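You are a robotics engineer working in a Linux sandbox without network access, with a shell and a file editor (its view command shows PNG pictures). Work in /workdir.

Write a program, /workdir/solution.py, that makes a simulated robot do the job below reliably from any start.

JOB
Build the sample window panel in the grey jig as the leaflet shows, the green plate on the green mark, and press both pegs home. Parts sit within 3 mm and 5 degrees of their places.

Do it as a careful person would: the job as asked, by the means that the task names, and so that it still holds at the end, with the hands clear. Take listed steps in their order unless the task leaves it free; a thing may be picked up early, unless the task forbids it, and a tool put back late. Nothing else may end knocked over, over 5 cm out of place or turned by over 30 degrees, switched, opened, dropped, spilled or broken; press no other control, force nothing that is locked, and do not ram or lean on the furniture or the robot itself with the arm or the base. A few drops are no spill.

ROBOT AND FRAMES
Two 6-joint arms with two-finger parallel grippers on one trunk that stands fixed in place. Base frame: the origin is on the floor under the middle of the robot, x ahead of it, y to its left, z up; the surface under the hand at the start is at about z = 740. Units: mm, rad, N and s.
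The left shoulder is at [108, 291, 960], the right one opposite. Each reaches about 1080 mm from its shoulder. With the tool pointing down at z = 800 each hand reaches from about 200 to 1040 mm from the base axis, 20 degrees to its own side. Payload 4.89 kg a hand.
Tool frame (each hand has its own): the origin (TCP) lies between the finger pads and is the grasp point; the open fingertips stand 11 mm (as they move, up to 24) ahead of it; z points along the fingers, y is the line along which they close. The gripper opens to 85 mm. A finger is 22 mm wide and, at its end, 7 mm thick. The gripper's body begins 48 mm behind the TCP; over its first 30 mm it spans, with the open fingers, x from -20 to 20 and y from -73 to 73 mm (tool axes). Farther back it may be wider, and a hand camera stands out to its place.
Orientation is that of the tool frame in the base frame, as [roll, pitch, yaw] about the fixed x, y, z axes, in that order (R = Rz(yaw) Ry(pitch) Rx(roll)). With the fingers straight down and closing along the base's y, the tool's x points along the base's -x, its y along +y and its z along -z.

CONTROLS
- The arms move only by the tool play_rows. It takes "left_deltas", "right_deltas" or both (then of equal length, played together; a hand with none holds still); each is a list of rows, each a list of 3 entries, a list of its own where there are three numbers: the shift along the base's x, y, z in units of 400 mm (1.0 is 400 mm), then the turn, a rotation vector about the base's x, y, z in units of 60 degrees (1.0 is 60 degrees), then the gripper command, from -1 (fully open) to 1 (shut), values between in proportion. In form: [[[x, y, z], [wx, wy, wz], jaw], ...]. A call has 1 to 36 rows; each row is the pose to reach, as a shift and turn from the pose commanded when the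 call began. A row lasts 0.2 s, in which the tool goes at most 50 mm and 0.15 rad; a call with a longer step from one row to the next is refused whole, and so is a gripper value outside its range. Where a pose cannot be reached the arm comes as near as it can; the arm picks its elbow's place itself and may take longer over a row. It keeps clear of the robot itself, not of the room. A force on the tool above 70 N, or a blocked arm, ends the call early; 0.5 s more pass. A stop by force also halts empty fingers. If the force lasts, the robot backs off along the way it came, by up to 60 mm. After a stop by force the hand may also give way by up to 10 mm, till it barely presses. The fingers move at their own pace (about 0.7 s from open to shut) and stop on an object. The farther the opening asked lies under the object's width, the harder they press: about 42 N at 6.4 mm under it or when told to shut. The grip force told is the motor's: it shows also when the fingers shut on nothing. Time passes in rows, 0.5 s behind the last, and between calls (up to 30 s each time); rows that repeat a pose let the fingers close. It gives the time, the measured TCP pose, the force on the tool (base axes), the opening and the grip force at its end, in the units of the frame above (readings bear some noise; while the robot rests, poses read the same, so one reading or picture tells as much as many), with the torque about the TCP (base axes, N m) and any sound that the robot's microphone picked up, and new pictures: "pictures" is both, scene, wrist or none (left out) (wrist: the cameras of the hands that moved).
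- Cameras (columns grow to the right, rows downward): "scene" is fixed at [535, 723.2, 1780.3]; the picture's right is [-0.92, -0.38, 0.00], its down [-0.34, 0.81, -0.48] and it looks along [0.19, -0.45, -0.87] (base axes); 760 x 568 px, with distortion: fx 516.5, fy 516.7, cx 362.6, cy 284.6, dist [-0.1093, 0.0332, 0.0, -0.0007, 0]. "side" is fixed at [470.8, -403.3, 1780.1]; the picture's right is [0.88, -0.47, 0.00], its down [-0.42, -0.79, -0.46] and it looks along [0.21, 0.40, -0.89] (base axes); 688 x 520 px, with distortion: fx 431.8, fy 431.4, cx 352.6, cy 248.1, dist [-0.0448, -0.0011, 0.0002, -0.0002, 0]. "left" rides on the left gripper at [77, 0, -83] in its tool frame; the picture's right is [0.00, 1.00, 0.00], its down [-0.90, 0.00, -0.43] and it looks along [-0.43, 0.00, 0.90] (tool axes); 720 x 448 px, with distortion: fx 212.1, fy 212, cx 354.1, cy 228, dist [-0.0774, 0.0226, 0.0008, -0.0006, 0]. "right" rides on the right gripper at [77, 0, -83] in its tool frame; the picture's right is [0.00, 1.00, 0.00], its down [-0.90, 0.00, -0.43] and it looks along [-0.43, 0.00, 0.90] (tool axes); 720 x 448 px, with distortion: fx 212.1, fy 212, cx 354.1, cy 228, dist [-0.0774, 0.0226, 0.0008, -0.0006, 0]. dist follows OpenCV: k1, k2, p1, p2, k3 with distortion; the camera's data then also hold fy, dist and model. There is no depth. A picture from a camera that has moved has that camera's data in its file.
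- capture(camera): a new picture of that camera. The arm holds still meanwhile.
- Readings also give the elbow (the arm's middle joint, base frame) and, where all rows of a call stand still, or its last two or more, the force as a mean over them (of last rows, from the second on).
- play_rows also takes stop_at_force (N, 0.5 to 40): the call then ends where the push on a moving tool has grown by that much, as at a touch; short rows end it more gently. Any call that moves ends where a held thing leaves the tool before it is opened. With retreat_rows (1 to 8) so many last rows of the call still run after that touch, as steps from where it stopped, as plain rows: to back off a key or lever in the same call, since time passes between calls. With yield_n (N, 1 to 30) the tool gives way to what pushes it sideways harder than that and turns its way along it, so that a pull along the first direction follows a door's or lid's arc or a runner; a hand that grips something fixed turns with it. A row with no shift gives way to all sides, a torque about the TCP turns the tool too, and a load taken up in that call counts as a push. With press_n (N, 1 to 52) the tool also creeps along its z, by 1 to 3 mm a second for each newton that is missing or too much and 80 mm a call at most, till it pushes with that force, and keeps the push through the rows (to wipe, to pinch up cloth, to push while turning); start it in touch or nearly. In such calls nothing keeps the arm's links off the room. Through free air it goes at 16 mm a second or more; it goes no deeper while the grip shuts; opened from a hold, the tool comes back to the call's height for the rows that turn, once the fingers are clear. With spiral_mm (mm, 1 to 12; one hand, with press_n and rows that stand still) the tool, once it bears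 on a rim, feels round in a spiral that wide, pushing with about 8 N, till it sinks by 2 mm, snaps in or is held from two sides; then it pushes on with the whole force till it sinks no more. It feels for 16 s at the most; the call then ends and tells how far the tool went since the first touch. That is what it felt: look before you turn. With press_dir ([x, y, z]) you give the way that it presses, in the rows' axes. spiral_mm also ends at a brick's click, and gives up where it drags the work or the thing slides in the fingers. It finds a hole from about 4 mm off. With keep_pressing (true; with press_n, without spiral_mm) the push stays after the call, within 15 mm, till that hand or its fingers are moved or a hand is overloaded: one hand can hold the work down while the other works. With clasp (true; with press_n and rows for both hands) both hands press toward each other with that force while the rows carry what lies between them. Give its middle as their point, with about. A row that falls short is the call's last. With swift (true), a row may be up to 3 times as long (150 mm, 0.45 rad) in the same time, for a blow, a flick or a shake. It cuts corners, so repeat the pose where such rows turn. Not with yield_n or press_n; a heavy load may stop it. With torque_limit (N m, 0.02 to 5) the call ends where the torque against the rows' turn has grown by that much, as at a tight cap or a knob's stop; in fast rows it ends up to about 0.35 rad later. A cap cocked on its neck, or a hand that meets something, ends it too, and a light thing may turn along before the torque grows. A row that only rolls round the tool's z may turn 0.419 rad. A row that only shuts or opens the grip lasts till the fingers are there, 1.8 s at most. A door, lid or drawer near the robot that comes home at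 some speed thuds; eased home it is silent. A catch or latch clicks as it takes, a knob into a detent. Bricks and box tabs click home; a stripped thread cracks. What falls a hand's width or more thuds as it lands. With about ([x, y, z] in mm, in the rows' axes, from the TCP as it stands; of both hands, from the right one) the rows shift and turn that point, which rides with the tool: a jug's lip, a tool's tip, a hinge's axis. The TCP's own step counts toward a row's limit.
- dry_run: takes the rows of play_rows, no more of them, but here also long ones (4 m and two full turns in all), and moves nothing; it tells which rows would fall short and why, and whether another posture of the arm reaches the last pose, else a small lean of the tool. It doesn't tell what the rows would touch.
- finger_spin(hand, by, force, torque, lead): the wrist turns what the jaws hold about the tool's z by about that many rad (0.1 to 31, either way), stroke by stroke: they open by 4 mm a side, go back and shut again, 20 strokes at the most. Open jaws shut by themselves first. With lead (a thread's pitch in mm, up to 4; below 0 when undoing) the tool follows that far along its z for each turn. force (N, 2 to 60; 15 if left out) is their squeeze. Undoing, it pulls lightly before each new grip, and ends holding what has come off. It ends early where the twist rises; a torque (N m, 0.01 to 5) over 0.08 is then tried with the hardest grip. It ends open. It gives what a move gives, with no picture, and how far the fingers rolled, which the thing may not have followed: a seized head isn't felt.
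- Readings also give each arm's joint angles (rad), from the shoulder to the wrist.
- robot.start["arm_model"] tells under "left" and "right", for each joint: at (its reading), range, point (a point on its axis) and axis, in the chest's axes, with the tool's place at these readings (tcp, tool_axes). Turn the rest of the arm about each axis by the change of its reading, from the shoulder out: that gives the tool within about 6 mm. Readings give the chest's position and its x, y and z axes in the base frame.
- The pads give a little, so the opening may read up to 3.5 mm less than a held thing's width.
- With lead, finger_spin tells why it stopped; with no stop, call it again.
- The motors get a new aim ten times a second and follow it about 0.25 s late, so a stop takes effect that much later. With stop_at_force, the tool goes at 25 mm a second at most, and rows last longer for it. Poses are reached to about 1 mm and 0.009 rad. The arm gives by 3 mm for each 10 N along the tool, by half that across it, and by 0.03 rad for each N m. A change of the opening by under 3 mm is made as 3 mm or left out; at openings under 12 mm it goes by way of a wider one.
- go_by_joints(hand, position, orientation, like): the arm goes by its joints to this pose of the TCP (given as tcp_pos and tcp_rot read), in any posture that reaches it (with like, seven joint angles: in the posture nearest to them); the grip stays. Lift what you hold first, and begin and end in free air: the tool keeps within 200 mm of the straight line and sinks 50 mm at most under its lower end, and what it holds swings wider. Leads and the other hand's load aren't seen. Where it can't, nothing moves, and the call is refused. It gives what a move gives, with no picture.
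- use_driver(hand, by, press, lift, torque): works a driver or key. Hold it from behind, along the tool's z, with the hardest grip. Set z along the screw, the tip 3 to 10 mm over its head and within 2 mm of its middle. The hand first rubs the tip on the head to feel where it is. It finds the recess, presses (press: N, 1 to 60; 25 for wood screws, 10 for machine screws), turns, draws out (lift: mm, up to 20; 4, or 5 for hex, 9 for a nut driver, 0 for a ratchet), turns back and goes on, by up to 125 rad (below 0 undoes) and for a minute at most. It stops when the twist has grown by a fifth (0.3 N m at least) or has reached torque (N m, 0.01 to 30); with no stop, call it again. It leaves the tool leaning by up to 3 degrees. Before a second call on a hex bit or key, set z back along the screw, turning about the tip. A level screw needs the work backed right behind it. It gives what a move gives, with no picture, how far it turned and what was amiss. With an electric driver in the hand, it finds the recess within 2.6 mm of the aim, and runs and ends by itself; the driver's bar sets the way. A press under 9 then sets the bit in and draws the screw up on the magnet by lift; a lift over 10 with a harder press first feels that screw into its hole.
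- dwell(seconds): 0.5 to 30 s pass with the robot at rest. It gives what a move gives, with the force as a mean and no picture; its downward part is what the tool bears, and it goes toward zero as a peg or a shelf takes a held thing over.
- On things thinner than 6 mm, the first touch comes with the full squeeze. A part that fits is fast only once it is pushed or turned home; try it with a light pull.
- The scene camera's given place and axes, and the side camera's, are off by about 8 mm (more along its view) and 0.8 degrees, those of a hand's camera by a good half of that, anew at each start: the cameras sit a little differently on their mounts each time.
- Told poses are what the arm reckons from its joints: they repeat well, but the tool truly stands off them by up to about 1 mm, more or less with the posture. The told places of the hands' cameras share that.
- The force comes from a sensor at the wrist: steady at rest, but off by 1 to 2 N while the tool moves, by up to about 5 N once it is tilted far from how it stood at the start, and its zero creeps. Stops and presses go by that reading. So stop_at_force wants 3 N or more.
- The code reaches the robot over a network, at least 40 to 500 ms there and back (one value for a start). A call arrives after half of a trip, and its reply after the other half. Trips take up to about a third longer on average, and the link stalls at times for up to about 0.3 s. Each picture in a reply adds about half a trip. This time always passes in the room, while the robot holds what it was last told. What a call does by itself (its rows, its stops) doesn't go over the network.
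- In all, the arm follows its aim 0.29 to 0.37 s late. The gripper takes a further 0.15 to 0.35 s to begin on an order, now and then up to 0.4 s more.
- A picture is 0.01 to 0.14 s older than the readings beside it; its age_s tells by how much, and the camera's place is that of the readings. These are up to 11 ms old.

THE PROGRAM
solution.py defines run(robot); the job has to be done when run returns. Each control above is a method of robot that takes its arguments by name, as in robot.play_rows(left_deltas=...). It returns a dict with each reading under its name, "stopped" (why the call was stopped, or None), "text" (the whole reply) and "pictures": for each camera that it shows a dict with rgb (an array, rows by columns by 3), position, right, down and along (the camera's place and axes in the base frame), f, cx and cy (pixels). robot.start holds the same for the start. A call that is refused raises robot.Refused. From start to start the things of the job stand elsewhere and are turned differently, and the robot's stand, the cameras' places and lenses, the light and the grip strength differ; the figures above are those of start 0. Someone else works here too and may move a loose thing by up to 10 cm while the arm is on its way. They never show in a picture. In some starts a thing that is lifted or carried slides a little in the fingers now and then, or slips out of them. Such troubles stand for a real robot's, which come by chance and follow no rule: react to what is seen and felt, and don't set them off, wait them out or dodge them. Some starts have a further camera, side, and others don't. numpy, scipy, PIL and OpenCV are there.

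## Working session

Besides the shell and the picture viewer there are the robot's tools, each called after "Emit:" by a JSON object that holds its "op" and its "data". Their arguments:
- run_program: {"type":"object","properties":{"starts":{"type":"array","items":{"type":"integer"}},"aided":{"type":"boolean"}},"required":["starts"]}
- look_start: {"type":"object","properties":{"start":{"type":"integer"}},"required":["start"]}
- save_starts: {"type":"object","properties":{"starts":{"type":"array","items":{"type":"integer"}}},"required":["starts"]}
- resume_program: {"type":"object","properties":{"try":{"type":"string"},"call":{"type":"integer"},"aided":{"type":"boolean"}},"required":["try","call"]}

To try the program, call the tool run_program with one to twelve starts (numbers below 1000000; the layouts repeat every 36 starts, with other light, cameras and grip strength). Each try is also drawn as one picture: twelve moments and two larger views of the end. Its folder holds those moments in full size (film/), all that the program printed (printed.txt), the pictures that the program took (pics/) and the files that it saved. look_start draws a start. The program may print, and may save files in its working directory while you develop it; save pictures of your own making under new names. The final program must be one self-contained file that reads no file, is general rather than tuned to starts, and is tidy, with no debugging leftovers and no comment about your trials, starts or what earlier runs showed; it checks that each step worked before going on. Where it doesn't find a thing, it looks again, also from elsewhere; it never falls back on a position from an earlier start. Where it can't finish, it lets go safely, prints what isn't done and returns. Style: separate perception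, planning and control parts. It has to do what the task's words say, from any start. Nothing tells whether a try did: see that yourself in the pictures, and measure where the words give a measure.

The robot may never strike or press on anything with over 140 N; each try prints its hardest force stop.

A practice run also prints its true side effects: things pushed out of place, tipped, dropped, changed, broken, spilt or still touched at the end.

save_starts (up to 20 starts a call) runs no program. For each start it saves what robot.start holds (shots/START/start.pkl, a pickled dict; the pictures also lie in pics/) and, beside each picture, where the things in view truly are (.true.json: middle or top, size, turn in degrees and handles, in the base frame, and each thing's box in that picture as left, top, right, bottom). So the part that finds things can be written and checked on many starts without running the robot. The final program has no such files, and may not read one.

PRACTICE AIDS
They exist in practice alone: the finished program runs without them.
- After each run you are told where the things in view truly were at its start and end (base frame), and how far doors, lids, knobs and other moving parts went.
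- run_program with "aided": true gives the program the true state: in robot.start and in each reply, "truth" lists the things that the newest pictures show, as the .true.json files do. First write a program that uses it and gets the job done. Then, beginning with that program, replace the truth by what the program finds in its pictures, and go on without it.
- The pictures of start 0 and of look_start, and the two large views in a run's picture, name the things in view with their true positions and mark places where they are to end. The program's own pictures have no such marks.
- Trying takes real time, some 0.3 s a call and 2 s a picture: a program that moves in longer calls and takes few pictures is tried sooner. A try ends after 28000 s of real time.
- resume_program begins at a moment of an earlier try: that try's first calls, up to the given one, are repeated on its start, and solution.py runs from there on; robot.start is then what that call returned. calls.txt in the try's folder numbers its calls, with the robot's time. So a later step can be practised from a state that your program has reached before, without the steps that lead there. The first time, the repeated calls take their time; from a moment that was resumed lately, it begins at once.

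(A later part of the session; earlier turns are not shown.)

View /workdir/tmp/a.png

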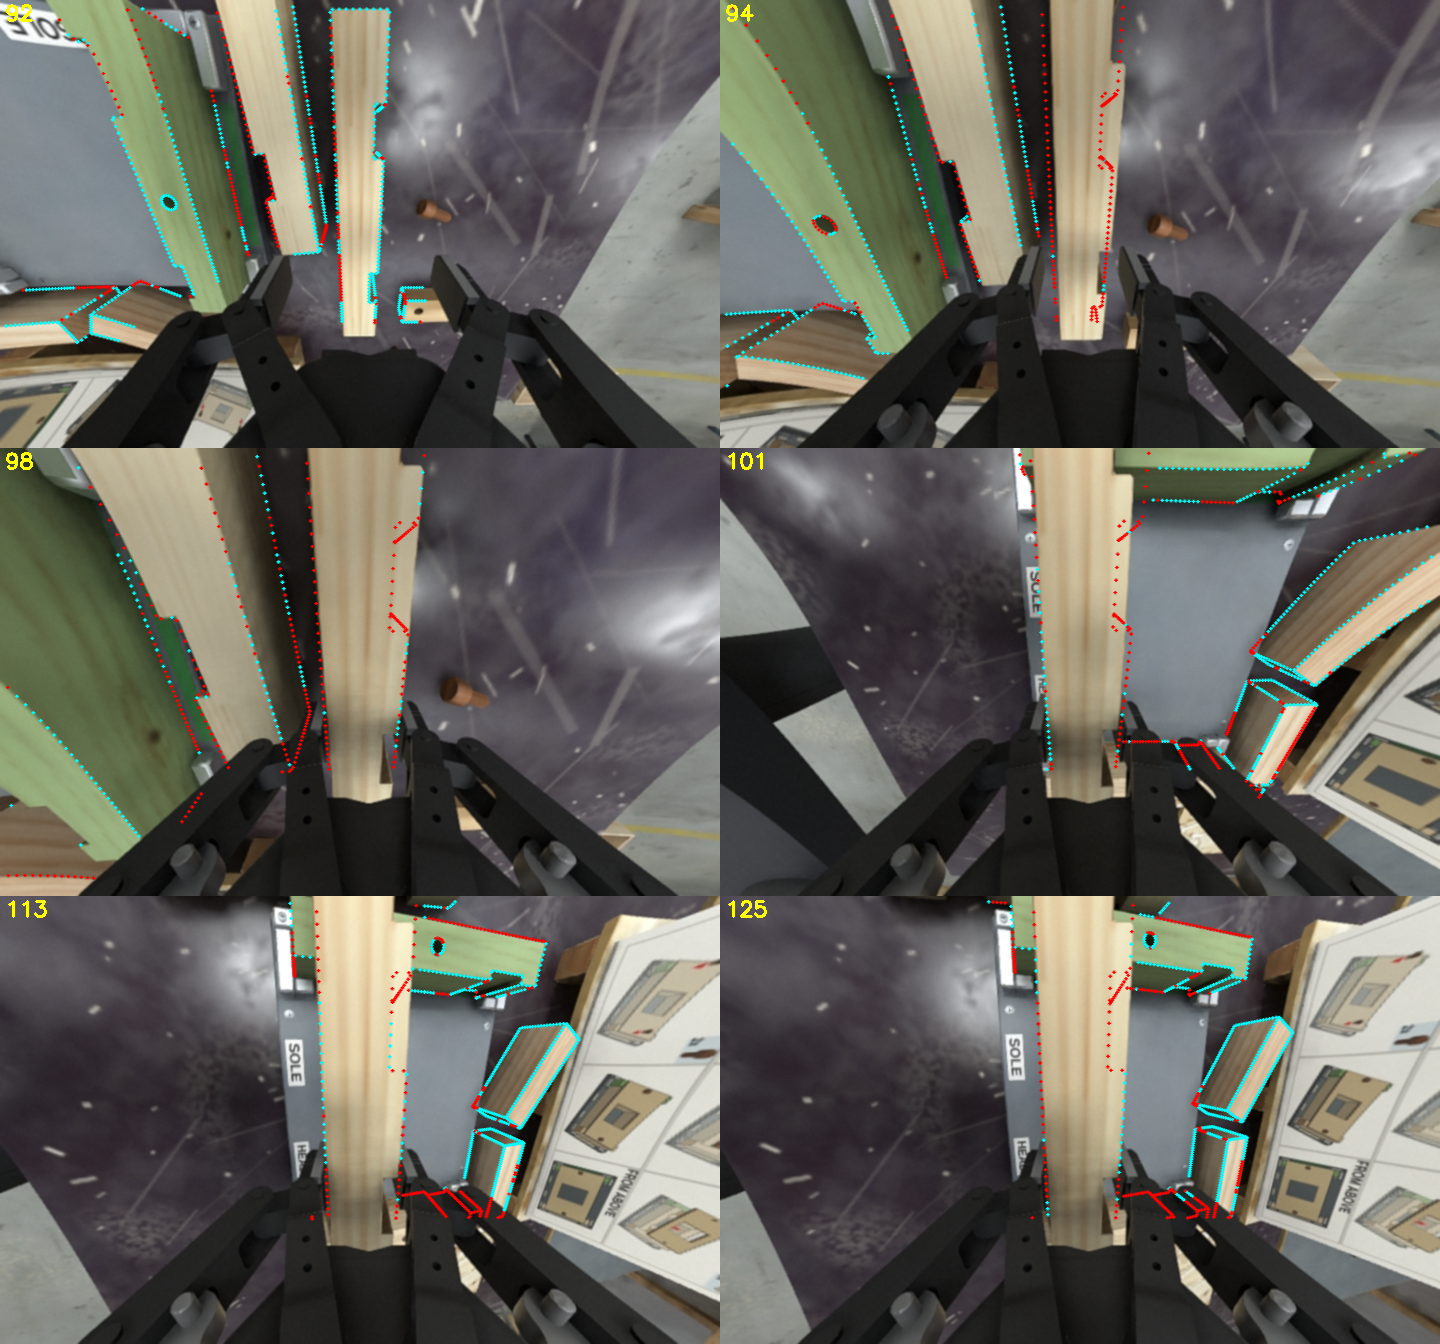

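```bash
cd /workdir; for s in 30 24; do echo "== $s"; awk '/move board/{f=1} f' runs/023_start$s/log.txt | grep -v "watch\|refit_seated" | sed 's/  */ /g' | cut -c1-140 | head -75; done
```

```text
== 30
[481] move board R c0.0 (s0 p0 r0 d8) [724.43, -319.27, 776.46, 0.0, 0.0, -0.02]
[483] refit board True [0.91] [-0.3 0.1 0. ] [0. 0. 0.3]
[485] gripped 38.0 21.3 [-1.1 0.4 2. ]
[488] HARNESS DROP 2 11 [679.72, 10.93, 910.63, -0.09, 0.17, 89.87]
[488] TROUBLE the board has been dropped
[501] found board [678.63, -14.15, 825.46, 0.0, 0.0, 82.97]
[503] refit board True [0.95] [-0.8 0.3 0. ] [0. 0. 0.9]
[503] move board L c0.0 (s0 p0 r0 d8) [678.22, -14.93, 825.46, 0.0, 0.0, 83.02]
[505] refit board True [0.84] [0.1 0.1 0. ] [ 0. 0. -1.]
[507] gripped 38.0 21.1 [-1.3 0.8 0.8]
[513] down off(part axes) [-0.5 -0.3 0. ] mrad [ 1.6 -2. 4.5] [-0.6 0.5 0.4]
[516] seated at True [0.75, 0.31, 67.76, 0.02, -0.16, 89.98] [ 0.7 0.1 -0.2 0.9 0.1 0.7]
[527] refit peg True [0.67, 0.24] [0.1 0.3 0. ] [-2.4 -0. 13.4]
[527] move peg L c0.0 (s-7 p52 r0 d11) [682.08, 555.53, 748.86, 0.0, 10.0, 62.2]
[529] refit peg True [0.69, 0.3] [ 0.5 -1.8 0.1] [ 19. 0. -107.7]
[532] gripped 20.7 21.9 [0.6 0.1 0.4]
[537] sighted [-0.8 0.3 0. ] [-1.1 -0.1 -2.7] misfit [-0.2 -1.1 0. ]
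[539] dab [0. 0. 0.] [-0.2 -0.4 -7.5] [ 0. -0.4 0.3]
[541] dab [0. 0. 0.] [-0.1 -0.1 -6.5] [-0.1 -0.5 3.5]
[541] down off [-0.3 1.5 13.5] [-0.4 0.4 3.5]
[544] peg stands [0.5 0.6 2.6]
[546] refit peg True [0.91, 0.44] [-0.2 0.1 -0. ] [-3.7 0. 20.9]
[546] move peg L* c0.0 (s-13 p10 r0 d20) [951.89, 419.86, 748.86, 0.0, 10.0, -160.53]
[550] refit peg True [0.9, 0.33] [ 0.3 -0.5 0. ] [ 7.3 0. -41.6]
[553] gripped 20.7 21.9 [ 0.2 -0.4 -0.6]
[557] set down off [ 0.1 0.2 -0.3] [ 0.1 -0.8 1. ]
[563] refit peg True [0.98, 0.46] [ 0.1 -0.6 0. ] [-0.8 0. 4.3]
[563] move peg R c1.5 (s-8 p45 r-0 d12) [444.77, 130.97, 748.86, 0.0, 10.0, -179.74]
[565] refit peg True [0.8, 0.37] [-0.3 -0.2 -0.1] [ 2.7 -0. -15.4]
[567] gripped 20.7 21.4 [ 0. 0.1 -0.1]
[572] TROUBLE the peg is not seen in the fingers
[576] set down off [-0.1 -0.4 0.1] [0. 0.6 1.1]
[581] refit peg True [0.76, 0.17] [ 3.6 -0.5 0.6] [ 6.9 -0. -39.4]
[581] move peg R c0.0 (s-7 p52 r0 d11) [445.41, 13.94, 748.86, 0.0, 10.0, 87.72]
[583] refit peg True [0.73, 0.22] [ 0.5 -1.3 0.1] [ 13. 0. -73.8]
[586] gripped 20.7 22.2 [0.1 0.4 0.1]
[591] sighted [-0.4 0.8 0. ] [ 1. 0.2 -0.2] misfit [-0. -0.7 0. ]
[593] dab [0. 0. 0.] [-0.3 -0.4 -7.7] [-0. -0.3 0.5]
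[595] dab [0. 0. 0.] [-0.2 0.2 -3.1] [ 0.1 -0.5 0. ]
[597] dab [0. 1.8 0. ] [-0.1 1.6 -2.1] [ 0.2 -0.5 1. ]
[599] dab [-1.6 0.9 0. ] [-1.7 0.9 -3. ] [ 0.6 -0.3 0.5]
[601] dab [-1.6 -0.9 0. ] [-1. -1. -3.1] [0.9 0.5 0.7]
[603] dab [-0. -1.8 0. ] [ 0.1 -1.6 -4.3] [0.8 0.3 0.1]
[605] dab [ 1.6 -0.9 0. ] [ 0.7 -1.1 -4.1] [-0.3 0. 0.6]
[607] dab [1.6 0.9 0. ] [ 1.7 -0.3 -6. ] [-2.5 -1.5 -0.5]
[607] down off [-0.1 -1.3 14. ] [-1.5 2.5 -0.5]
[610] peg stands [ 1.1 -1.9 1.2]
[615] pressed off [ 0.2 -0.1 0.3] [-9.9 1.1 43.8]
[616] pressed off [ 0.2 -0.2 0.3] [-10.1 1.1 43.9]
[617] peg height 0.3
[622] pressed off [0.1 0.9 0.3] [-10.9 -1.4 44.9]
[623] pressed off [0.1 0.9 0.3] [-10.8 -0.7 43. ]
[624] peg height 0.3
== 24
[416] move board R c0.0 (s0 p0 r0 d8) [723.57, -219.58, 775.87, 0.0, 0.0, -0.02]
[418] refit board True [0.92] [-0.1 0.2 0. ] [ 0. 0. -0.6]
[420] gripped 38.1 42.1 [ 0.5 -0.4 0.5]
[423] HARNESS DROP 2 1 [701.36, -123.88, 872.64, -0.09, 0.11, 22.24]
[423] TROUBLE the board has been dropped
[436] found board [714.94, -189.05, 775.87, 0.0, 0.0, 8.1]
[440] seated at True [-82.92, 1.7, 27.88, 0.08, 0.49, -89.91] [-2.4 1.7 -2.6 -1.4 1.7 -4.7]
[441] seated at True [-82.94, 1.7, 27.57, 0.08, 0.57, -89.94] [-2.4 1.6 -2.7 -1.5 1.6 -5.2]
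[445] seated at True [-82.93, 0.26, 27.57, 0.1, 0.76, -90.04] [-2.2 0.1 -2.3 -1.7 0.1 -5.6]
[445] TROUBLE the stud is not home
[458] refit stud True [0.98, 0.9] [1. 1.9 3.9] [ -1.7 -13.3 5.1]
[459] seated at True [-81.32, -0.27, 30.1, 0.02, 0.39, -89.87] [ 0.5 -0.7 -0.6 0.2 -0.7 -2.3]
[464] seated at True [-82.8, 1.68, 28.23, 0.03, 0.24, -89.86] [-1. 1.3 -2.7 -1.2 1.3 -3.8]
[465] seated at True [-82.9, 1.69, 27.99, 0.03, 0.46, -89.9] [-1. 1.2 -2.5 -1.4 1.2 -4.5]
[469] seated at True [-82.78, 1.44, 28.52, 0.05, 0.49, -89.89] [-0.9 0.9 -1.9 -1.3 0.9 -4.1]
[469] TROUBLE the stud is not home
[482] refit stud True [1.0, 0.92] [2.3 1.8 3. ] [-0.9 -8.6 1.7]
[483] seated at True [-81.94, -0.18, 29.93, 0.06, 0.36, -90.07] [ 0.3 -0.6 -0.8 -0.8 -0.6 -2.3]
[488] seated at True [-82.51, 1.17, 28.79, 0.09, 0.52, -89.91] [-0.6 0.6 -1.6 -1.1 0.6 -3.8]
[489] seated at True [-82.46, 1.0, 28.69, 0.09, 0.4, -89.87] [-0.7 0.5 -1.9 -0.9 0.5 -3.7]
[493] seated at True [-83.0, 1.01, 27.6, 0.1, 0.21, -89.85] [-1.3 0.6 -3.4 -1.4 0.6 -4.4]
[493] TROUBLE the stud is not home
[506] refit stud True [1.0, 0.92] [2. 2.1 3.9] [-1.8 -3.7 -0.3]
[507] seated at True [-80.9, -0.67, 31.18, 0.0, 0.2, -89.83] [ 0.8 -1. 0.1 0.8 -1. -0.8]
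[512] seated at True [-82.53, -0.69, 29.04, 0.03, -0.22, -89.66] [-1.2 -0.8 -2.9 -0.5 -0.8 -2. ]
[512] seated at True [82.43, 0.59, 29.92, 0.05, -0.0, 90.1] [ 2.1 1.1 -1.6 1. 1.1 -1.6]
[512] seated at True [-0.97, 162.6, 31.32, 0.48, -0.13, -179.68] [-0.9 2.4 -0.4 -0.9 1.3 0. ]
[512] seated at True [-0.38, -163.08, 29.24, 0.15, 0.51, -0.38] [-0.1 -1.5 -1.4 -0.1 -2.8 -3.1]
[513] seated at True [-0.47, -163.69, 28.63, 0.21, 0.75, -0.66] [-0. -1.7 -1.6 -0.1 -3.9 -4.1]
[517] seated at True [-0.55, -163.34, 28.52, 0.28, 1.03, -0.72] [ 0. -1.3 -1.3 -0. -3.7 -4.7]
[517] TROUBLE the head plate is not home
[529] refit head plate True [0.89, 0.71] [-0.4 2.6 3. ] [ -5.1 -17.9 17.7]
[529] refit board True [0.98] [0.3 0.3 0. ] [0. 0. 0.]
[530] seated at True [-1.69, -160.36, 30.21, -0.01, 0.49, 0.08] [-1.4 0.5 -0.5 -1.4 0.8 -2.1]
[535] seated at True [-82.6, -0.69, 28.94, 0.06, -0.22, -89.65] [-1.3 -0.8 -3. -0.6 -0.8 -2.1]
[536] seated at True [-82.53, -0.69, 28.21, 0.06, -0.36, -89.62] [-1.3 -0.8 -4.1 -0.4 -0.7 -2.5]
[540] seated at True [-82.76, -0.69, 28.14, 0.08, 0.33, -89.88] [-1. -1.1 -2.6 -1.2 -1.1 -4.1]
[540] TROUBLE the stud is not home
[553] refit stud True [1.0, 0.92] [0.3 1.9 3.4] [-1.5 -5.7 1.6]
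[554] seated at True [-81.88, -0.34, 29.91, 0.05, 0.33, -90.08] [ 0.2 -1.4 -0.9 0.6 -1.3 -2.3]
[559] seated at True [-82.81, 0.87, 28.38, 0.1, 0.95, -90.08] [-0.7 -0.5 -1.1 -0.4 -0.5 -5.2]
[560] seated at True [-82.79, 0.87, 28.33, 0.1, 1.0, -90.09] [-0.7 -0.5 -1. -0.4 -0.5 -5.3]
[564] seated at True [-83.01, 0.88, 27.74, 0.11, 0.63, -90.01] [-1.1 -0.3 -2.4 -0.5 -0.3 -5.1]
[564] TROUBLE the stud is not home
[577] refit stud True [0.99, 0.9] [1.5 2.1 3.8] [ -2. -11.1 4.2]
[578] seated at True [-80.98, -0.02, 30.63, 0.0, 0.15, -89.8] [ 0.6 -0.9 -0.5 2.1 -0.9 -1.2]
[583] seated at True [-82.64, 1.64, 28.48, 0.05, 0.29, -89.84] [-1. 0.6 -2.4 0.3 0.6 -3.6]
[584] seated at True [-82.81, 1.64, 27.27, 0.06, 0.12, -89.79] [-1.3 0.7 -4. 0.3 0.7 -4.5]
[588] seated at True [-83.1, 1.57, 27.08, 0.04, 0.11, -89.84] [-1.5 0.7 -4.2 -0.1 0.7 -4.7]
[588] TROUBLE the stud is not home
[601] refit stud True [0.98, 0.91] [2.8 2. 4.4] [-0.8 -1.9 -1. ]
[602] seated at True [-81.25, -0.79, 30.24, 0.02, 0.45, -89.93] [ 0.6 -1.9 -0.3 1.5 -1.9 -2.2]
[607] seated at True [-82.97, -0.78, 27.61, 0.06, 0.15, -89.79] [-1.5 -1.7 -3.6 0.1 -1.7 -4.2]
[608] seated at True [-83.06, -0.78, 26.84, 0.06, 0.03, -89.8] [-1.5 -1.6 -4.6 -0. -1.6 -4.7]
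[612] seated at True [-82.71, -0.79, 27.93, 0.05, 0.4, -89.92] [-0.9 -1.8 -2.7 0.1 -1.8 -4.4]
[612] TROUBLE the stud is not home
[625] refit stud True [1.0, 0.92] [0.2 1.6 3.6] [-0.9 -6.9 1.7]
[626] seated at True [-81.75, -0.36, 30.22, 0.05, 0.29, -89.99] [ 0.2 -1.4 -0.6 0.9 -1.4 -1.9]
[631] seated at True [-82.61, -0.67, 28.74, 0.07, 0.23, -89.82] [-1.1 -1.6 -2.3 0.4 -1.6 -3.3]
[632] seated at True [-82.56, -0.62, 28.22, 0.08, 0.28, -89.85] [-1. -1.6 -2.7 0.4 -1.6 -3.9]
[636] seated at True [-82.28, -0.62, 28.96, 0.09, 0.02, -89.78] [-0.8 -1.5 -2.5 0.8 -1.5 -2.6]
[636] seated at True [82.37, 0.6, 29.91, 0.06, 0.12, 90.05] [ 1.9 1.2 -1.3 1. 1.2 -1.8]
[636] seated at True [-0.81, 162.28, 31.47, 0.64, -0.13, -179.68] [-0.7 2.2 -0.2 -0.7 1.1 0.2]
[636] seated at True [-0.09, -161.74, 30.82, -0.02, -0.04, 0.07] [-0.1 -0.8 -0.7 -0.1 -0.6 -0.6]
[636] seated at True [1.58, -75.18, 32.46, -0.06, 2.0, -179.43] [ 0.6 -0.4 2.5 0.7 -1.2 -0.6]
[636] seated at True [-0.12, 75.07, 29.58, -0.09, -0.45, -0.08] [-0.7 -0.3 -2.3 -0.7 -0.5 -1.6]
[638] refit board True [0.97] [-0.9 -0.5 0. ] [ 0. 0. -0.]
[638] move board R c0.0 (s0 p0 r0 d8) [714.38, -189.32, 775.87, 0.0, 0.0, 8.1]
[640] refit board True [0.86] [-0.2 0.4 0. ] [0. 0. 0.4]
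[642] gripped 38.1 42.9 [-0.2 -0.1 -0.1]
[648] down off(part axes) [ 0.7 -0.9 0.2] mrad [-1.6 -0. 3.2] [ 0. -0.2 0.8]
[651] seated at True [1.0, -0.18, 68.0, 0.04, -0.22, 90.32] [ 2. -0.5 -0.1 0.9 -0.5 1.1]
[662] refit peg True [0.8, 0.26] [1.2 0.2 0.2] [-3.5 -0. 19.9]
[662] move peg L c0.0 (s-7 p52 r0 d11) [786.33, 508.42, 748.27, 0.0, 10.0, 8.77]
[664] refit peg True [0.88, 0.2] [-0.2 0. -0. ] [ 0.9 0. -4.9]
```

```bash
cd /workdir; for s in 24 9 34; do echo "== $s"; awk '/move peg/{f=1} f' runs/023_start$s/log.txt | grep -v "watch\|refit_seated" | sed 's/  */ /g' | cut -c1-110 | head -62; done
```

```text
== 24
[662] move peg L c0.0 (s-7 p52 r0 d11) [786.33, 508.42, 748.27, 0.0, 10.0, 8.77]
[664] refit peg True [0.88, 0.2] [-0.2 0. -0. ] [ 0.9 0. -4.9]
[666] gripped 20.7 43.0 [-0.2 0.2 0.3]
[671] sighted [ 0.2 -0.1 0. ] [-0.4 -0.9 -0.6] misfit [ 1.4 -0.7 0. ]
[673] dab [0. 0. 0.] [-0.5 -0. -8. ] [-0.6 0.3 -0.2]
[675] dab [0. 0. 0.] [-0.3 0.7 -4.3] [-0.5 0.5 0.2]
[677] dab [-1.6 -0.9 0. ] [-1.7 -0.4 -4.6] [-0.5 1. -0.1]
[679] dab [ 0. -1.8 0. ] [-0.4 -2.5 -2.5] [-0.5 0.9 -0.1]
[681] dab [ 1.6 -0.9 0. ] [ 1.6 -0.5 -2.8] [-0.6 0.7 -0.3]
[683] dab [1.6 0.9 0. ] [ 2.2 0.7 -2.1] [-0.4 0.2 0.1]
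[685] dab [-0. 1.8 0. ] [-0.6 1.2 -5.2] [-0.7 -1.4 -1. ]
[687] dab [-1.6 0.9 0. ] [-1.1 1.2 -4.3] [-0.7 0.2 0.3]
[689] dab [-3.1 -1.8 0. ] [-3.8 -1.3 -2.2] [-0.6 0.5 -0.1]
[691] dab [-1.8 -3.1 0. ] [-2.2 -3.5 -2.2] [-0.6 0.6 -0.1]
[693] dab [ 0. -3.6 0. ] [ 0.1 -3.5 -2.1] [-0.2 0.9 0.7]
[695] dab [ 1.8 -3.1 0. ] [ 1.3 -3. -2. ] [-0.5 0.1 0.5]
[697] dab [ 3.1 -1.8 0. ] [ 3.3 -2.2 -2.2] [-0.8 0.4 -0.4]
[699] dab [3.6 0. 0. ] [ 4.1 0.5 -1.8] [-0.5 0.6 -0.1]
[701] dab [3.1 1.8 0. ] [ 2.4 1.7 -2.2] [-0.7 0.6 -0.2]
[703] dab [1.8 3.1 0. ] [ 1.7 3.5 -1.9] [ 0.1 0.2 -0.2]
[705] dab [-0. 3.6 0. ] [-0.1 3.1 -3.3] [-0.2 0.3 0.2]
[707] dab [-1.8 3.1 0. ] [-1.6 3.3 -2.9] [-0.4 0.5 0.2]
[709] dab [-3.1 1.8 0. ] [-2.6 1.6 -4.7] [ 0.3 -0.1 0.7]
[711] dab [-3.6 -0. 0. ] [-4.7 1. -2.3] [-0.5 0.7 0.3]
[711] TROUBLE the peg did not find its hole
[715] set down off [-0.3 0.3 -0.4] [ 0. -0.7 1.2]
[719] refit peg True [0.73, 0.26] [ 0.7 -1. 0.1] [-3.5 -0. 19.7]
[719] move peg L c0.0 (s-7 p52 r0 d11) [445.74, 111.71, 748.27, 0.0, 10.0, 91.12]
[721] refit peg True [0.88, 0.19] [ 1.8 -1.2 0.3] [ 12.3 0. -69.5]
[724] gripped 20.7 43.4 [0.4 0.1 0.5]
[729] sighted [ 2.9 -1. 0. ] [-0.2 0.5 2.8] misfit [-1.4 0.7 0. ]
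[731] dab [0. 0. 0.] [ 0.4 -0.1 -8.4] [ 0.5 -0.8 0.4]
[733] dab [0. 0. 0.] [ 0.2 -0.3 -4.2] [0.9 0.1 0. ]
[735] dab [1.6 0.9 0. ] [ 1.6 0.4 -4.7] [ 0.9 -0.3 0. ]
[737] dab [-0. 1.8 0. ] [ 0.5 1.8 -4.7] [ 1.6 -2.1 -1. ]
[739] dab [-1.6 0.9 0. ] [-1.2 0.9 -5.7] [ 0.5 -1. 4.5]
[739] down off [ 0.6 0.4 14.4] [-0.1 -1.1 4.5]
[742] peg stands [ 1.7 -0.4 3.4]
[745] refit peg True [0.75, 0.26] [ 4.8 -2.1 0.8] [-2.9 -0. 16.4]
[745] move peg L c0.0 (s-7 p52 r0 d11) [711.7, 647.24, 748.27, 0.0, 10.0, -55.55]
[747] refit peg True [0.88, 0.28] [ 0.3 -0.5 0.1] [ 3.1 0. -17.4]
[749] gripped 20.7 43.3 [0.1 0.2 0.3]
[754] sighted [1.7 0.9 0. ] [-0. 0.6 -0.6] misfit [-1.7 1. 0. ]
[756] dab [0. 0. 0.] [ 0.1 0.1 -7.5] [-0.1 -0.3 0.1]
[758] dab [0. 0. 0.] [ 0.3 -0. -2. ] [ 0.6 -1. 1.2]
[760] dab [ 1.6 -0.9 0. ] [ 0.8 -1.2 -2.7] [-0.4 -0.8 0.2]
[762] dab [1.6 0.9 0. ] [ 1.2 0.6 -1.7] [-0.3 -1.3 1. ]
[764] dab [-0. 1.8 0. ] [ 0.3 1.6 -1.6] [-0.3 -1.2 0.6]
[766] dab [-1.6 0.9 0. ] [-1.9 1.7 -1.5] [ 0.4 -0.2 1.3]
[768] dab [-1.6 -0.9 0. ] [-0.8 -1.2 -3.4] [ 0.4 -0.8 -0.6]
[770] dab [ 0. -1.8 0. ] [ 0. -1.8 -4.1] [ 0.7 -0.6 0.3]
[772] dab [ 3.1 -1.8 0. ] [ 2.6 -2. -2.4] [-0.4 0.2 0.6]
[774] dab [3.6 0. 0. ] [ 3.5 -0.6 -1.7] [-0.9 -0.9 0.6]
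[776] dab [3.1 1.8 0. ] [ 2.8 1.7 -1.4] [-0.2 -0.7 1.3]
[778] dab [1.8 3.1 0. ] [ 2. 3. -1.6] [ 0.4 -1.4 1.1]
[780] dab [-0. 3.6 0. ] [-0.3 3.6 -1.5] [-0.2 -1.2 0.2]
[782] dab [-1.8 3.1 0. ] [-2.2 2.8 -1.6] [-0. -1. 1.5]
[784] dab [-3.1 1.8 0. ] [-2.4 2. -1.6] [ 0.3 -0.1 0.9]
[786] dab [-3.6 -0. 0. ] [-3.6 0.5 -1.7] [ 1.1 -0.3 1.3]
[788] dab [-3.1 -1.8 0. ] [-2.4 -1.9 -2.6] [ 1.6 -0. 0.4]
[790] dab [-1.8 -3.1 0. ] [-1.7 -2.9 -2.8] [0.4 0.5 0.6]
[792] dab [ 0. -3.6 0. ] [ 0.1 -2.9 -3.8] [0.4 1.4 0.7]
== 9
[378] move peg L c0.0 (s-7 p52 r0 d11) [894.03, 268.8, 748.26, 0.0, 10.0, -33.98]
[380] refit peg True [0.73, 0.09] [ 0.7 -0.8 0.1] [ 9.9 0. -56.2]
[383] gripped 20.9 28.9 [ 0.1 0.1 -0.5]
[388] sighted [-0.6 -0.3 -0. ] [ 0.5 -2.3 -3.2] misfit [0.8 0. 0. ]
[390] dab [0. 0. 0.] [ 0. 0.2 -8.2] [0.2 0.1 0. ]
[392] dab [0. 0. 0.] [ 0.5 -0.2 -4.9] [ 0.1 -0.5 0.5]
[394] dab [-0.9 -1.6 0. ] [-1.2 -0.6 -5.8] [-0. 0.7 0.4]
[394] down off [ 1.3 -0.5 14.2] [-0.6 -0.4 0.4]
[397] peg stands [ 1.6 -1.7 3. ]
[399] refit peg True [0.84, 0.42] [-0.1 -2. -0. ] [ 0.8 -0. -4.6]
[399] TROUBLE no hand can take the peg
[412] refit peg stand True [1.0] [ 1.4 -1.3 0. ] [ 0. 0. -4.9]
[412] refit peg True [0.74, 0.53] [1.4 1.5 0.2] [ 4.9 0. -27.6]
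[412] TROUBLE no hand can take the peg
[424] refit peg stand True [1.0] [0.1 0. 0. ] [0. 0. 0.4]
[424] refit peg True [0.74, 0.45] [ 0.9 -0.5 0.2] [-1.4 0. 8.2]
[424] TROUBLE no hand can take the peg
[436] refit peg stand True [0.99] [0.3 0. 0. ] [0. 0. 1.9]
[436] refit peg True [0.79, 0.55] [-0.9 0.5 -0.2] [-3.8 -0. 21.7]
[436] TROUBLE no hand can take the peg
[449] refit peg stand True [1.0] [-0.4 -0.2 0. ] [ 0. 0. -1.6]
[449] refit peg True [0.73, 0.49] [-0.1 0.1 -0. ] [ 2. 0. -11.2]
[449] TROUBLE no hand can take the peg
[461] refit peg stand True [1.0] [-0.1 0.1 0. ] [ 0. 0. -1.6]
[461] refit peg True [0.66, 0.43] [ 0.5 -0.4 0.1] [ 4.2 0. -23.6]
[461] TROUBLE no hand can take the peg
[473] refit peg stand True [1.0] [0.3 0.1 0. ] [0. 0. 2.]
[473] refit peg True [0.79, 0.6] [-0.4 0.2 -0.1] [-5.1 -0. 29. ]
[473] TROUBLE no hand can take the peg
[486] refit peg stand True [1.0] [-0.1 -0.1 0. ] [ 0. 0. -0.]
[486] refit peg True [0.74, 0.5] [0.2 0.2 0. ] [ 1.8 0. -10.2]
[486] TROUBLE no hand can take the peg
[498] refit peg stand True [1.0] [-0. 0. 0.] [ 0. 0. -2.]
[498] refit peg True [0.71, 0.45] [ 0.3 -0.5 0.1] [ 1.1 0. -6.3]
[498] TROUBLE no hand can take the peg
[510] refit peg stand True [1.0] [-0. 0. 0.] [0. 0. 2.3]
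[510] refit peg True [0.82, 0.53] [-0.5 0.1 -0.1] [-2.9 -0. 16.4]
[510] TROUBLE no hand can take the peg
[523] refit peg stand True [1.0] [-0. -0.2 0. ] [ 0. 0. -0.9]
[523] refit peg True [0.75, 0.5] [0.1 0.2 0. ] [ 3.1 0. -17.7]
[523] TROUBLE no hand can take the peg
[535] refit peg stand True [1.0] [0.2 0.2 0. ] [0. 0. 0.6]
[535] refit peg True [0.7, 0.49] [ 0.5 -0.3 0.1] [ 3. 0. -17.2]
[535] TROUBLE no hand can take the peg
[547] refit peg stand True [1.0] [ 0.2 -0. 0. ] [0. 0. 0.2]
[547] refit peg True [0.79, 0.58] [-0.4 0.6 -0.1] [-8.4 0. 47.8]
[547] TROUBLE no hand can take the peg
[560] refit peg stand True [1.0] [-0.4 -0.1 0. ] [ 0. 0. -1.3]
[560] refit peg True [0.75, 0.5] [-0.3 -0.2 -0.1] [ 6.4 -0. -36.4]
[563] refit peg True [0.93, 0.41] [-0.8 -1.4 -0.1] [-7.4 0. 42. ]
[563] TROUBLE no hand can take the peg
== 34
[366] move peg L* c2.9 (s-20 p-25 r0 d15) [1062.03, 539.61, 749.61, 0.0, 10.0, 151.45]
[368] refit peg True [0.9, 0.37] [ 0.2 -1.1 0. ] [ 6. 0. -34.3]
[370] gripped 20.8 23.6 [-0.4 -0.4 0.3]
[374] set down off [ 0.2 0.6 -0.1] [-0.4 0. 0.3]
[378] refit peg True [0.79, 0.13] [-1. 0.1 -0.2] [ 6.4 -0. -36.4]
[378] move peg L c0.0 (s-7 p52 r0 d11) [496.54, 177.31, 749.61, 0.0, 10.0, 117.95]
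[380] refit peg False [0.47, 0.31] [0. 0. 0.] [0. 0. 0.]
[380] refit peg False [0.12, 0.04, 0.54, 0.56, 0.28, 0.49, 0.52, 0.45, 0.22, 0.22, 0.22, 0.37, 0.35, 0.17, 0.3
[380] TROUBLE the peg is not where it was
[393] refit peg True [0.74, 0.42] [-1. -0.2 -0.2] [ 0.6 0. -3.4]
[395] refit peg True [0.79, 0.13] [1.1 0.1 0.2] [-0.5 -0. 3.1]
[395] move peg L c0.0 (s-7 p52 r0 d11) [496.57, 177.48, 749.61, 0.0, 10.0, 117.93]
[397] refit peg False [0.5, 0.26] [0. 0. 0.] [0. 0. 0.]
[397] refit peg False [0.27, 0.43, 0.4, 0.46, 0.19, 0.24, 0.54, 0.36, 0.33, 0.3, 0.33, 0.41, 0.41, 0.35, 0.28,
[397] TROUBLE the peg is not where it was
[411] refit peg True [0.83, 0.46] [ 0. -0.5 0. ] [-4.1 0. 23.2]
[413] refit peg True [0.86, 0.15] [0.3 0.3 0.1] [ 4.6 0. -25.9]
[413] move peg L c0.0 (s-7 p52 r0 d11) [496.64, 177.87, 749.61, 0.0, 10.0, 117.77]
[415] refit peg False [0.58, 0.28] [0. 0. 0.] [0. 0. 0.]
[415] refit peg True [0.24, 0.24, 0.49, 0.8, 0.2, 0.33, 0.52, 0.65, 0.24, 0.15, 0.26, 0.24, 0.24, 0.22, 0.35, 
[418] gripped 20.8 23.7 [-0.2 -0.6 0.1]
[423] sighted [-1.1 0. -0. ] [ 0.3 -1.5 -1.6] misfit [-0.2 -1.8 0. ]
[425] dab [0. 0. 0.] [-0.1 -0.1 -7.9] [ 0.3 -0.3 0.5]
[427] dab [0. 0. 0.] [-0.1 -0.1 -3.9] [ 0.4 -0.2 0. ]
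[429] dab [1.6 0.9 0. ] [ 1.6 0.7 -3.7] [ 0.4 -0.5 -0.2]
[431] dab [0. 1.8 0. ] [ 0.2 1.8 -2.4] [ 0. -0.2 0.8]
[433] dab [-1.6 0.9 0. ] [-0.8 0.1 -2.8] [ 0.9 -0.5 0.9]
[435] dab [-1.6 -0.9 0. ] [-1.9 -0. -2.7] [ 0.6 -0.2 0.7]
[437] dab [-0. -1.8 0. ] [-0. -1.6 -3.5] [ 0.6 -0.1 0.3]
[439] dab [ 1.6 -0.9 0. ] [ 1.2 -1.5 -4.1] [0.5 0.6 0.8]
[441] dab [3.1 1.8 0. ] [ 3.3 2. -2.4] [ 0.3 -0.3 0.7]
[443] dab [1.8 3.1 0. ] [ 1.8 2.8 -2.5] [ 0.3 -1. 0.3]
[445] dab [0. 3.6 0. ] [ 0. 3.7 -2.4] [ 0.5 -0.3 1.2]
[447] dab [-1.8 3.1 0. ] [-1.6 2.8 -2.5] [ 0.5 -0.1 1.1]
[449] dab [-3.1 1.8 0. ] [-3.1 2.1 -2.4] [ 0.5 -0.2 0.3]
[451] dab [-3.6 0. 0. ] [-3.4 0.2 -2.5] [ 0.8 -0.1 0.9]
[453] dab [-3.1 -1.8 0. ] [-3.3 -1.7 -2.6] [0. 0.7 1.1]
[455] dab [-1.8 -3.1 0. ] [-2. -3.2 -2.7] [-0.3 0.5 0.6]
[457] dab [-0. -3.6 0. ] [-0. -3.8 -4. ] [-0.9 0.3 -0.3]
[459] dab [ 1.8 -3.1 0. ] [ 1.9 -3. 2.4] [-0.2 -0.2 -0.3]
[461] dab [ 3.1 -1.8 0. ] [ 2.8 -1.7 -6.1] [-2. -0.1 3.9]
[461] down off [-0.5 -3.7 13.9] [-1.8 0.9 3.9]
[464] peg stands [ 0.7 -2.2 1.9]
[467] refit peg True [0.88, 0.44] [0.1 0.4 0. ] [ 12.8 -0. -72.4]
[467] move peg L* c2.0 (s-18 p-14 r0 d16) [1026.55, 362.73, 749.61, -0.0, 10.0, -154.32]
[469] refit peg True [0.63, 0.3] [-0.6 -0.5 -0.1] [ 8.1 0. -45.8]
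[472] gripped 20.4 23.9 [-0.4 -0.3 0.7]
[476] set down off [-0.1 -0.5 0. ] [ 0.2 -0.2 1.2]
[482] refit peg True [0.91, 0.46] [0. 2.6 0. ] [ 4.5 -0. -25.7]
[482] move peg R c1.5 (s-8 p45 r-0 d12) [496.07, 175.69, 749.61, 0.0, 10.0, 178.57]
[484] refit peg True [0.7, 0.31] [ 0.1 -0.6 0. ] [ 0.4 0. -2.1]
[486] gripped 20.8 24.1 [ 0.4 0. -0.3]
[491] sighted [-1.1 3.9 0.1] [2.7 0.8 0.4] misfit [-1.8 -1. -0. ]
[493] dab [0. 0. 0.] [0.4 0.1 0.1] [-0.4 0.1 0.1]
[495] dab [-1.7 -1. 0. ] [-2.6 -1.2 0.6] [-0.8 -0. 0.4]
[497] dab [-0. -2. 0.] [ 0.2 -2. 0.6] [-0.8 -0.1 0.5]
[499] dab [ 1.7 -1. 0. ] [ 1.6 -1.1 -0.7] [-0.7 0.2 0. ]
[501] dab [1.7 1. 0. ] [ 1.8 1.1 -7.7] [-0.3 -0.1 -0.2]
[503] dab [0. 0. 0.] [ 0.2 -0.5 -1.5] [-1.3 -0.6 -0.4]
[505] dab [-1.6 -0.9 0. ] [-1.9 -0.6 -1.6] [-0.9 -0.5 -0.2]
[507] dab [-0. -1.8 0. ] [-0.8 -1.1 -1.4] [-0.8 0.1 0.7]
[509] dab [ 1.6 -0.9 0. ] [ 1.2 -1.6 -1.2] [-0.6 0.1 -0.3]
```

```bash
cd /workdir; for s in 22 23 35; do echo "== $s"; awk '/seated at.* 6[678]\./{f=1} f' runs/023_start$s/log.txt | grep -v "watch\|refit_seated\|peg stand T" | sed 's/  */ /g' | cut -c1-100 | head -48; done
```

```text
== 22
[388] seated at True [-0.25, 0.77, 67.32, 0.0, -0.05, -90.63] [ 1.5 -0.1 -0.3 -2.5 -0.1 -0. ]
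[399] refit peg True [0.8, 0.49] [-0.3 -0.1 -0. ] [-1.4 0. 7.9]
[399] move peg L* c2.0 (s1 p10 r-10 d17) [917.83, 650.38, 749.46, -0.0, 10.0, -28.21]
[401] refit peg True [0.79, 0.53] [-1.2 -0.3 -0.2] [ 2.7 -0. -15. ]
[403] gripped 42.5 26.6 [ 0.1 0. -0.1]
[405] HARNESS DROP 2 3 [786.32, 536.45, 864.56, 0.06, 9.74, -38.28]
[405] TROUBLE the peg has been dropped
[421] refit peg True [0.86, 0.11] [0.2 0.1 0. ] [-4.8 0. 26.9]
[421] move peg L c0.0 (s-7 p52 r0 d11) [886.94, 474.82, 749.46, 0.0, 10.0, -58.79]
[423] refit peg True [0.96, 0.26] [0.7 1.5 0.1] [-11.2 -0. 63.5]
[426] gripped 20.9 26.8 [0.2 0.1 0.1]
[431] sighted [-0. -0.4 0. ] [ 0.8 -0.9 -1.1] misfit [ 1.4 1.6 -0. ]
[433] dab [0. 0. 0.] [-0. -0.1 -8.5] [-0.4 -0.3 0.2]
[435] dab [0. 0. 0.] [-0.7 -0.9 -4.7] [-0. -2.4 -1.7]
[437] dab [-0. -1.8 0. ] [ 0. -1.2 -3.3] [-0.3 -1.1 -0.6]
[439] dab [ 1.6 -0.9 0. ] [ 1.6 -0.9 -2.9] [-0.4 -1. 0.4]
[441] dab [1.6 0.9 0. ] [ 1.9 -0.3 -3.6] [-0.1 -1.2 -0.6]
[443] dab [0. 1.8 0. ] [ 0.6 2.8 -1.6] [ 0.4 -0.6 0.4]
[445] dab [-1.6 0.9 0. ] [-1.9 0.6 -2.3] [ 0.2 -0.8 0.4]
[447] dab [-1.6 -0.9 0. ] [-1.3 -0.3 -2.5] [ 0.2 -0.3 0.2]
[449] dab [-0. -3.6 0. ] [-0.7 -4.2 -1.7] [-0. -0.2 0.5]
[451] dab [ 1.8 -3.1 0. ] [ 1.9 -2.9 -2.9] [-0.7 -0.2 0.1]
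[453] dab [ 3.1 -1.8 0. ] [ 2.8 -1.4 -3.6] [-0.8 -0.4 -1.7]
[455] dab [ 3.6 -0. 0. ] [ 3.2 -0.9 -3.7] [-0.4 -1.1 0. ]
[457] dab [3.1 1.8 0. ] [ 3.2 0.5 -3.9] [ 0.3 -3.8 -0.1]
[459] dab [1.8 3.1 0. ] [ 2.4 3.8 -1.8] [ 0.6 -1.1 0.4]
[461] dab [0. 3.6 0. ] [ 0.3 3.7 -1.8] [ 0.8 -1.1 0.5]
[463] dab [-1.8 3.1 0. ] [-1.8 2.7 -1.8] [ 0.3 -0.7 0.1]
[465] dab [-3.1 1.8 0. ] [-3.1 2.2 -2.3] [-0.2 -0.4 0.4]
[467] dab [-3.6 0. 0. ] [-3.7 -0.4 -2.5] [ 0.5 -0.7 0.3]
[469] dab [-3.1 -1.8 0. ] [-2.8 -1.6 -2.4] [-0.1 -0.6 -0.2]
[471] dab [-1.8 -3.1 0. ] [-2.6 -3.2 -2.4] [ 0.1 -0.5 0.1]
[471] TROUBLE the peg did not find its hole
[473] STOP stopped in row 22 (left hand): the held thing left the tool; the commanded pose is now th
[473] TROUBLE the peg has slipped out of the fingers
[488] refit peg True [0.77, 0.15] [0.7 0.2 0.1] [-2. -0. 11.1]
[488] move peg L c0.0 (s-7 p52 r0 d11) [497.22, 204.79, 749.46, -0.0, 10.0, 53.39]
[490] refit peg True [0.96, 0.15] [ 1.3 -0.6 0.2] [ 11. 0. -62.4]
[493] gripped 20.9 27.1 [ 0.2 0.2 -0.2]
[498] sighted [ 5.3 -1.1 0. ] [ 0.6 -1.6 -6.1] misfit [-1.4 -1.6 -0. ]
[500] dab [0. 0. 0.] [ 0. 0.1 -8.2] [0. 0.1 0. ]
[502] dab [0. 0. 0.] [ 0.5 0.1 -0.4] [0.7 0.2 0.2]
[504] dab [0. 1.8 0. ] [ 0.2 2. -0.4] [ 1.2 -0.1 0. ]
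[506] dab [-1.6 0.9 0. ] [-1.9 1. 0.7] [-0.2 -0.2 0.6]
[508] dab [-1.6 -0.9 0. ] [-1.9 -1.3 0.7] [0.1 0.3 0.6]
[510] dab [-0. -1.8 0. ] [ 0.3 -1.1 -0.6] [-0.3 0.3 0.9]
[512] dab [ 1.6 -0.9 0. ] [ 1.4 -1.2 -0.7] [-0.2 -0.1 -0.4]
[514] dab [1.6 0.9 0. ] [ 1.8 0.5 -7.6] [-0.2 -0.1 0.4]
== 23
[543] seated at True [0.58, 0.78, 67.36, 0.03, -0.19, 89.79] [ 0.3 0.5 -0.6 0.7 0.5 0.4]
[555] refit peg False [0.57, 0.15] [0. 0. 0.] [0. 0. 0.]
[555] refit peg False [0.57, 0.41, 0.2, 0.52, 0.55, 0.27, 0.44, 0.55, 0.24, 0.24, 0.26, 0.22, 0.17, 
[555] TROUBLE the peg is not where it was
[568] refit peg True [0.86, 0.44] [-1.3 -0. -0.2] [ 8.5 -0. -48.3]
[570] refit peg False [0.58, 0.19] [0. 0. 0.] [0. 0. 0.]
[570] refit peg False [0.51, 0.4, 0.44, 0.56, 0.58, 0.18, 0.16, 0.57, 0.2, 0.24, 0.24, 0.26, 0.2, 0.
[570] TROUBLE the peg is not where it was
[583] refit peg True [0.88, 0.47] [-0.1 -0. -0. ] [ 4.2 0. -23.8]
[585] refit peg False [0.58, 0.19] [0. 0. 0.] [0. 0. 0.]
[585] refit peg False [0.48, 0.4, 0.42, 0.62, 0.58, 0.15, 0.1, 0.62, 0.2, 0.22, 0.22, 0.17, 0.26, 0.
[585] TROUBLE the peg is not where it was
[598] refit peg True [0.85, 0.43] [ 0.5 -0.2 0.1] [-0.9 -0. 5. ]
[600] refit peg False [0.57, 0.19] [0. 0. 0.] [0. 0. 0.]
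[600] refit peg False [0.51, 0.46, 0.17, 0.57, 0.58, 0.2, 0.18, 0.6, 0.22, 0.22, 0.22, 0.17, 0.19, 0
[600] TROUBLE the peg is not where it was
[613] refit peg True [0.85, 0.44] [-0.1 -0. -0. ] [-3. -0. 17.]
[615] refit peg False [0.58, 0.13] [0. 0. 0.] [0. 0. 0.]
[615] refit peg False [0.58, 0.42, 0.15, 0.62, 0.58, 0.16, 0.42, 0.58, 0.22, 0.24, 0.24, 0.22, 0.19,
[615] TROUBLE the peg is not where it was
[628] refit peg True [0.9, 0.45] [-0.2 0.3 -0. ] [ 3.8 0. -21.6]
[630] refit peg False [0.62, 0.19] [0. 0. 0.] [0. 0. 0.]
[630] refit peg False [0.53, 0.44, 0.42, 0.62, 0.64, 0.28, 0.12, 0.6, 0.2, 0.2, 0.2, 0.22, 0.28, 0.2
[630] TROUBLE the peg is not where it was
[643] refit peg True [0.82, 0.45] [ 0. -0.3 0. ] [ 2.3 -0. -13. ]
[645] refit peg False [0.57, 0.2] [0. 0. 0.] [0. 0. 0.]
[645] refit peg False [0.57, 0.4, 0.17, 0.57, 0.6, 0.25, 0.12, 0.62, 0.2, 0.22, 0.22, 0.19, 0.19, 0.
[645] TROUBLE the peg is not where it was
[658] refit peg True [0.87, 0.45] [-0.1 0.2 -0. ] [-4.8 0. 27.1]
[660] refit peg False [0.58, 0.19] [0. 0. 0.] [0. 0. 0.]
[660] refit peg False [0.56, 0.42, 0.38, 0.63, 0.58, 0.29, 0.14, 0.6, 0.22, 0.22, 0.22, 0.24, 0.2, 0
[660] TROUBLE the peg is not where it was
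== 35
[484] seated at True [-0.13, -0.88, 67.74, 0.11, -0.1, 89.92] [-0.4 0. -0. -0.2 0. 0.5]
[495] refit peg True [0.63, 0.19] [ 3.3 -1.4 0.6] [ 4. 0. -22.4]
[495] move peg L c0.0 (s-7 p52 r0 d11) [702.48, 647.16, 749.49, 0.0, 10.0, 35.86]
[497] refit peg True [0.85, 0.19] [-0.3 0.3 -0.1] [-1.9 -0. 10.7]
[499] gripped 20.4 34.1 [1. 0.5 0.1]
[501] HARNESS DROP 2 12 [726.93, 247.76, 900.57, 29.9, 84.16, 31.35]
[501] TROUBLE the peg has been dropped
[534] TROUBLE a peg was not found
[563] refit peg True [0.69, 0.26] [0.3 0.6 0.1] [ 1.1 -0. -6.4]
[563] move peg L* c1.0 (s-16 p-2 r0 d18) [961.56, 556.6, 749.49, -0.0, 10.0, -85.49]
[565] refit peg True [0.62, 0.33] [0.1 0.4 0. ] [-10.1 -0. 57.5]
[568] gripped 20.7 34.1 [-0.2 -0.1 0.6]
[572] set down off [ 0.6 -0. -0.1] [ 0.3 -0.1 0.4]
[576] refit peg True [0.78, 0.19] [ 0.8 -1.5 0.1] [ 6.1 0. -34.5]
[576] move peg L c0.0 (s-7 p52 r0 d11) [492.34, 178.53, 749.49, 0.0, 10.0, -121.96]
[578] refit peg True [0.92, 0.41] [-0.4 -0.6 -0.1] [ 6.3 -0. -35.8]
[580] gripped 20.7 33.6 [-0.1 -0.5 0.2]
[585] sighted [-0.4 1.3 0. ] [-1. 0. -0.3] misfit [ 0. -0.6 -0. ]
[587] dab [0. 0. 0.] [ 0.4 0.4 -8.5] [ 0.1 -0.9 0.3]
[589] dab [0. 0. 0.] [-0.1 -0.2 -4.9] [ 0.2 -0.5 -2. ]
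[591] dab [ 1.6 -0.9 0. ] [ 1.4 -0.4 -4.5] [ 0. 0. -0.3]
[593] dab [1.6 0.9 0. ] [ 2. 0.2 -4.2] [ 0.4 -0.9 -0.1]
[595] dab [0. 1.8 0. ] [ 0.5 1.3 -3.9] [ 0.6 -2.7 -1.4]
[597] dab [-1.6 0.9 0. ] [-0.9 0.8 -3.8] [ 0.2 -0.4 -1.3]
[599] dab [-1.6 -0.9 0. ] [-2.4 -0.1 -4.3] [-0.3 1. 0.2]
[601] dab [-0. -1.8 0. ] [-0.4 -1.8 -2.7] [ 0.4 -0.3 1.2]
[603] dab [ 3.1 -1.8 0. ] [ 3.3 -2.2 -2.3] [ 0.2 -0.1 0.3]
[605] dab [ 3.6 -0. 0. ] [ 3.3 -0.4 -2.3] [ 0.3 -0.2 0.7]
[607] dab [3.1 1.8 0. ] [ 3.2 1.8 -2.2] [ 0.2 -0. 0.1]
[609] dab [1.8 3.1 0. ] [ 2.1 3.5 -2.1] [ 0.3 -0.3 0.3]
[611] dab [0. 3.6 0. ] [ 0.2 3.6 -2.3] [ 0.4 -0.7 0.9]
[613] dab [-1.8 3.1 0. ] [-1.6 3.3 -2.6] [0.5 0.1 0.7]
[615] dab [-3.1 1.8 0. ] [-2.9 1.2 -4.3] [ 0.2 -0.4 0. ]
[617] dab [-3.6 0. 0. ] [-3.6 0.8 -4.5] [-0.1 0.2 0.4]
[619] dab [-3.1 -1.8 0. ] [-3. -2. -2.9] [0.5 0.8 0.8]
[621] dab [-1.8 -3.1 0. ] [-2.2 -3.1 -2.7] [0.1 0.3 0.4]
[623] dab [-0. -3.6 0. ] [-0.1 -3.9 -2.6] [-0.2 0.2 0.1]
[625] dab [ 1.8 -3.1 0. ] [ 1.5 -3.1 -2.3] [-0. -0.7 1.1]
[625] TROUBLE the peg did not find its hole
[630] set down off [-0.1 0.1 2.8] [-0.7 0. 0. ]
[634] refit peg True [0.69, 0.15] [-3.6 0.5 -0.6] [ 3.3 -0. -18.5]
[634] move peg L c0.0 (s-7 p52 r0 d11) [493.62, 54.86, 749.49, 0.0, 10.0, 88.96]
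[636] refit peg False [0.62, 0.37] [0. 0. 0.] [0. 0. 0.]
[636] refit peg False [0.22, 0.65, 0.58, 0.2, 0.25, 0.56, 0.46, 0.68, 0.33, 0.33, 0.39, 0.3, 0.12, 0
[636] TROUBLE the peg is not where it was
[649] refit peg True [0.9, 0.45] [0.4 0.5 0.1] [-3.1 0. 17.3]
[651] refit peg True [0.66, 0.24] [-0.1 -0.5 -0. ] [ 6.8 -0. -38.6]
[654] refit peg True [0.67, 0.2] [ 0.3 -0.4 0. ] [-1. -0. 5.6]
```

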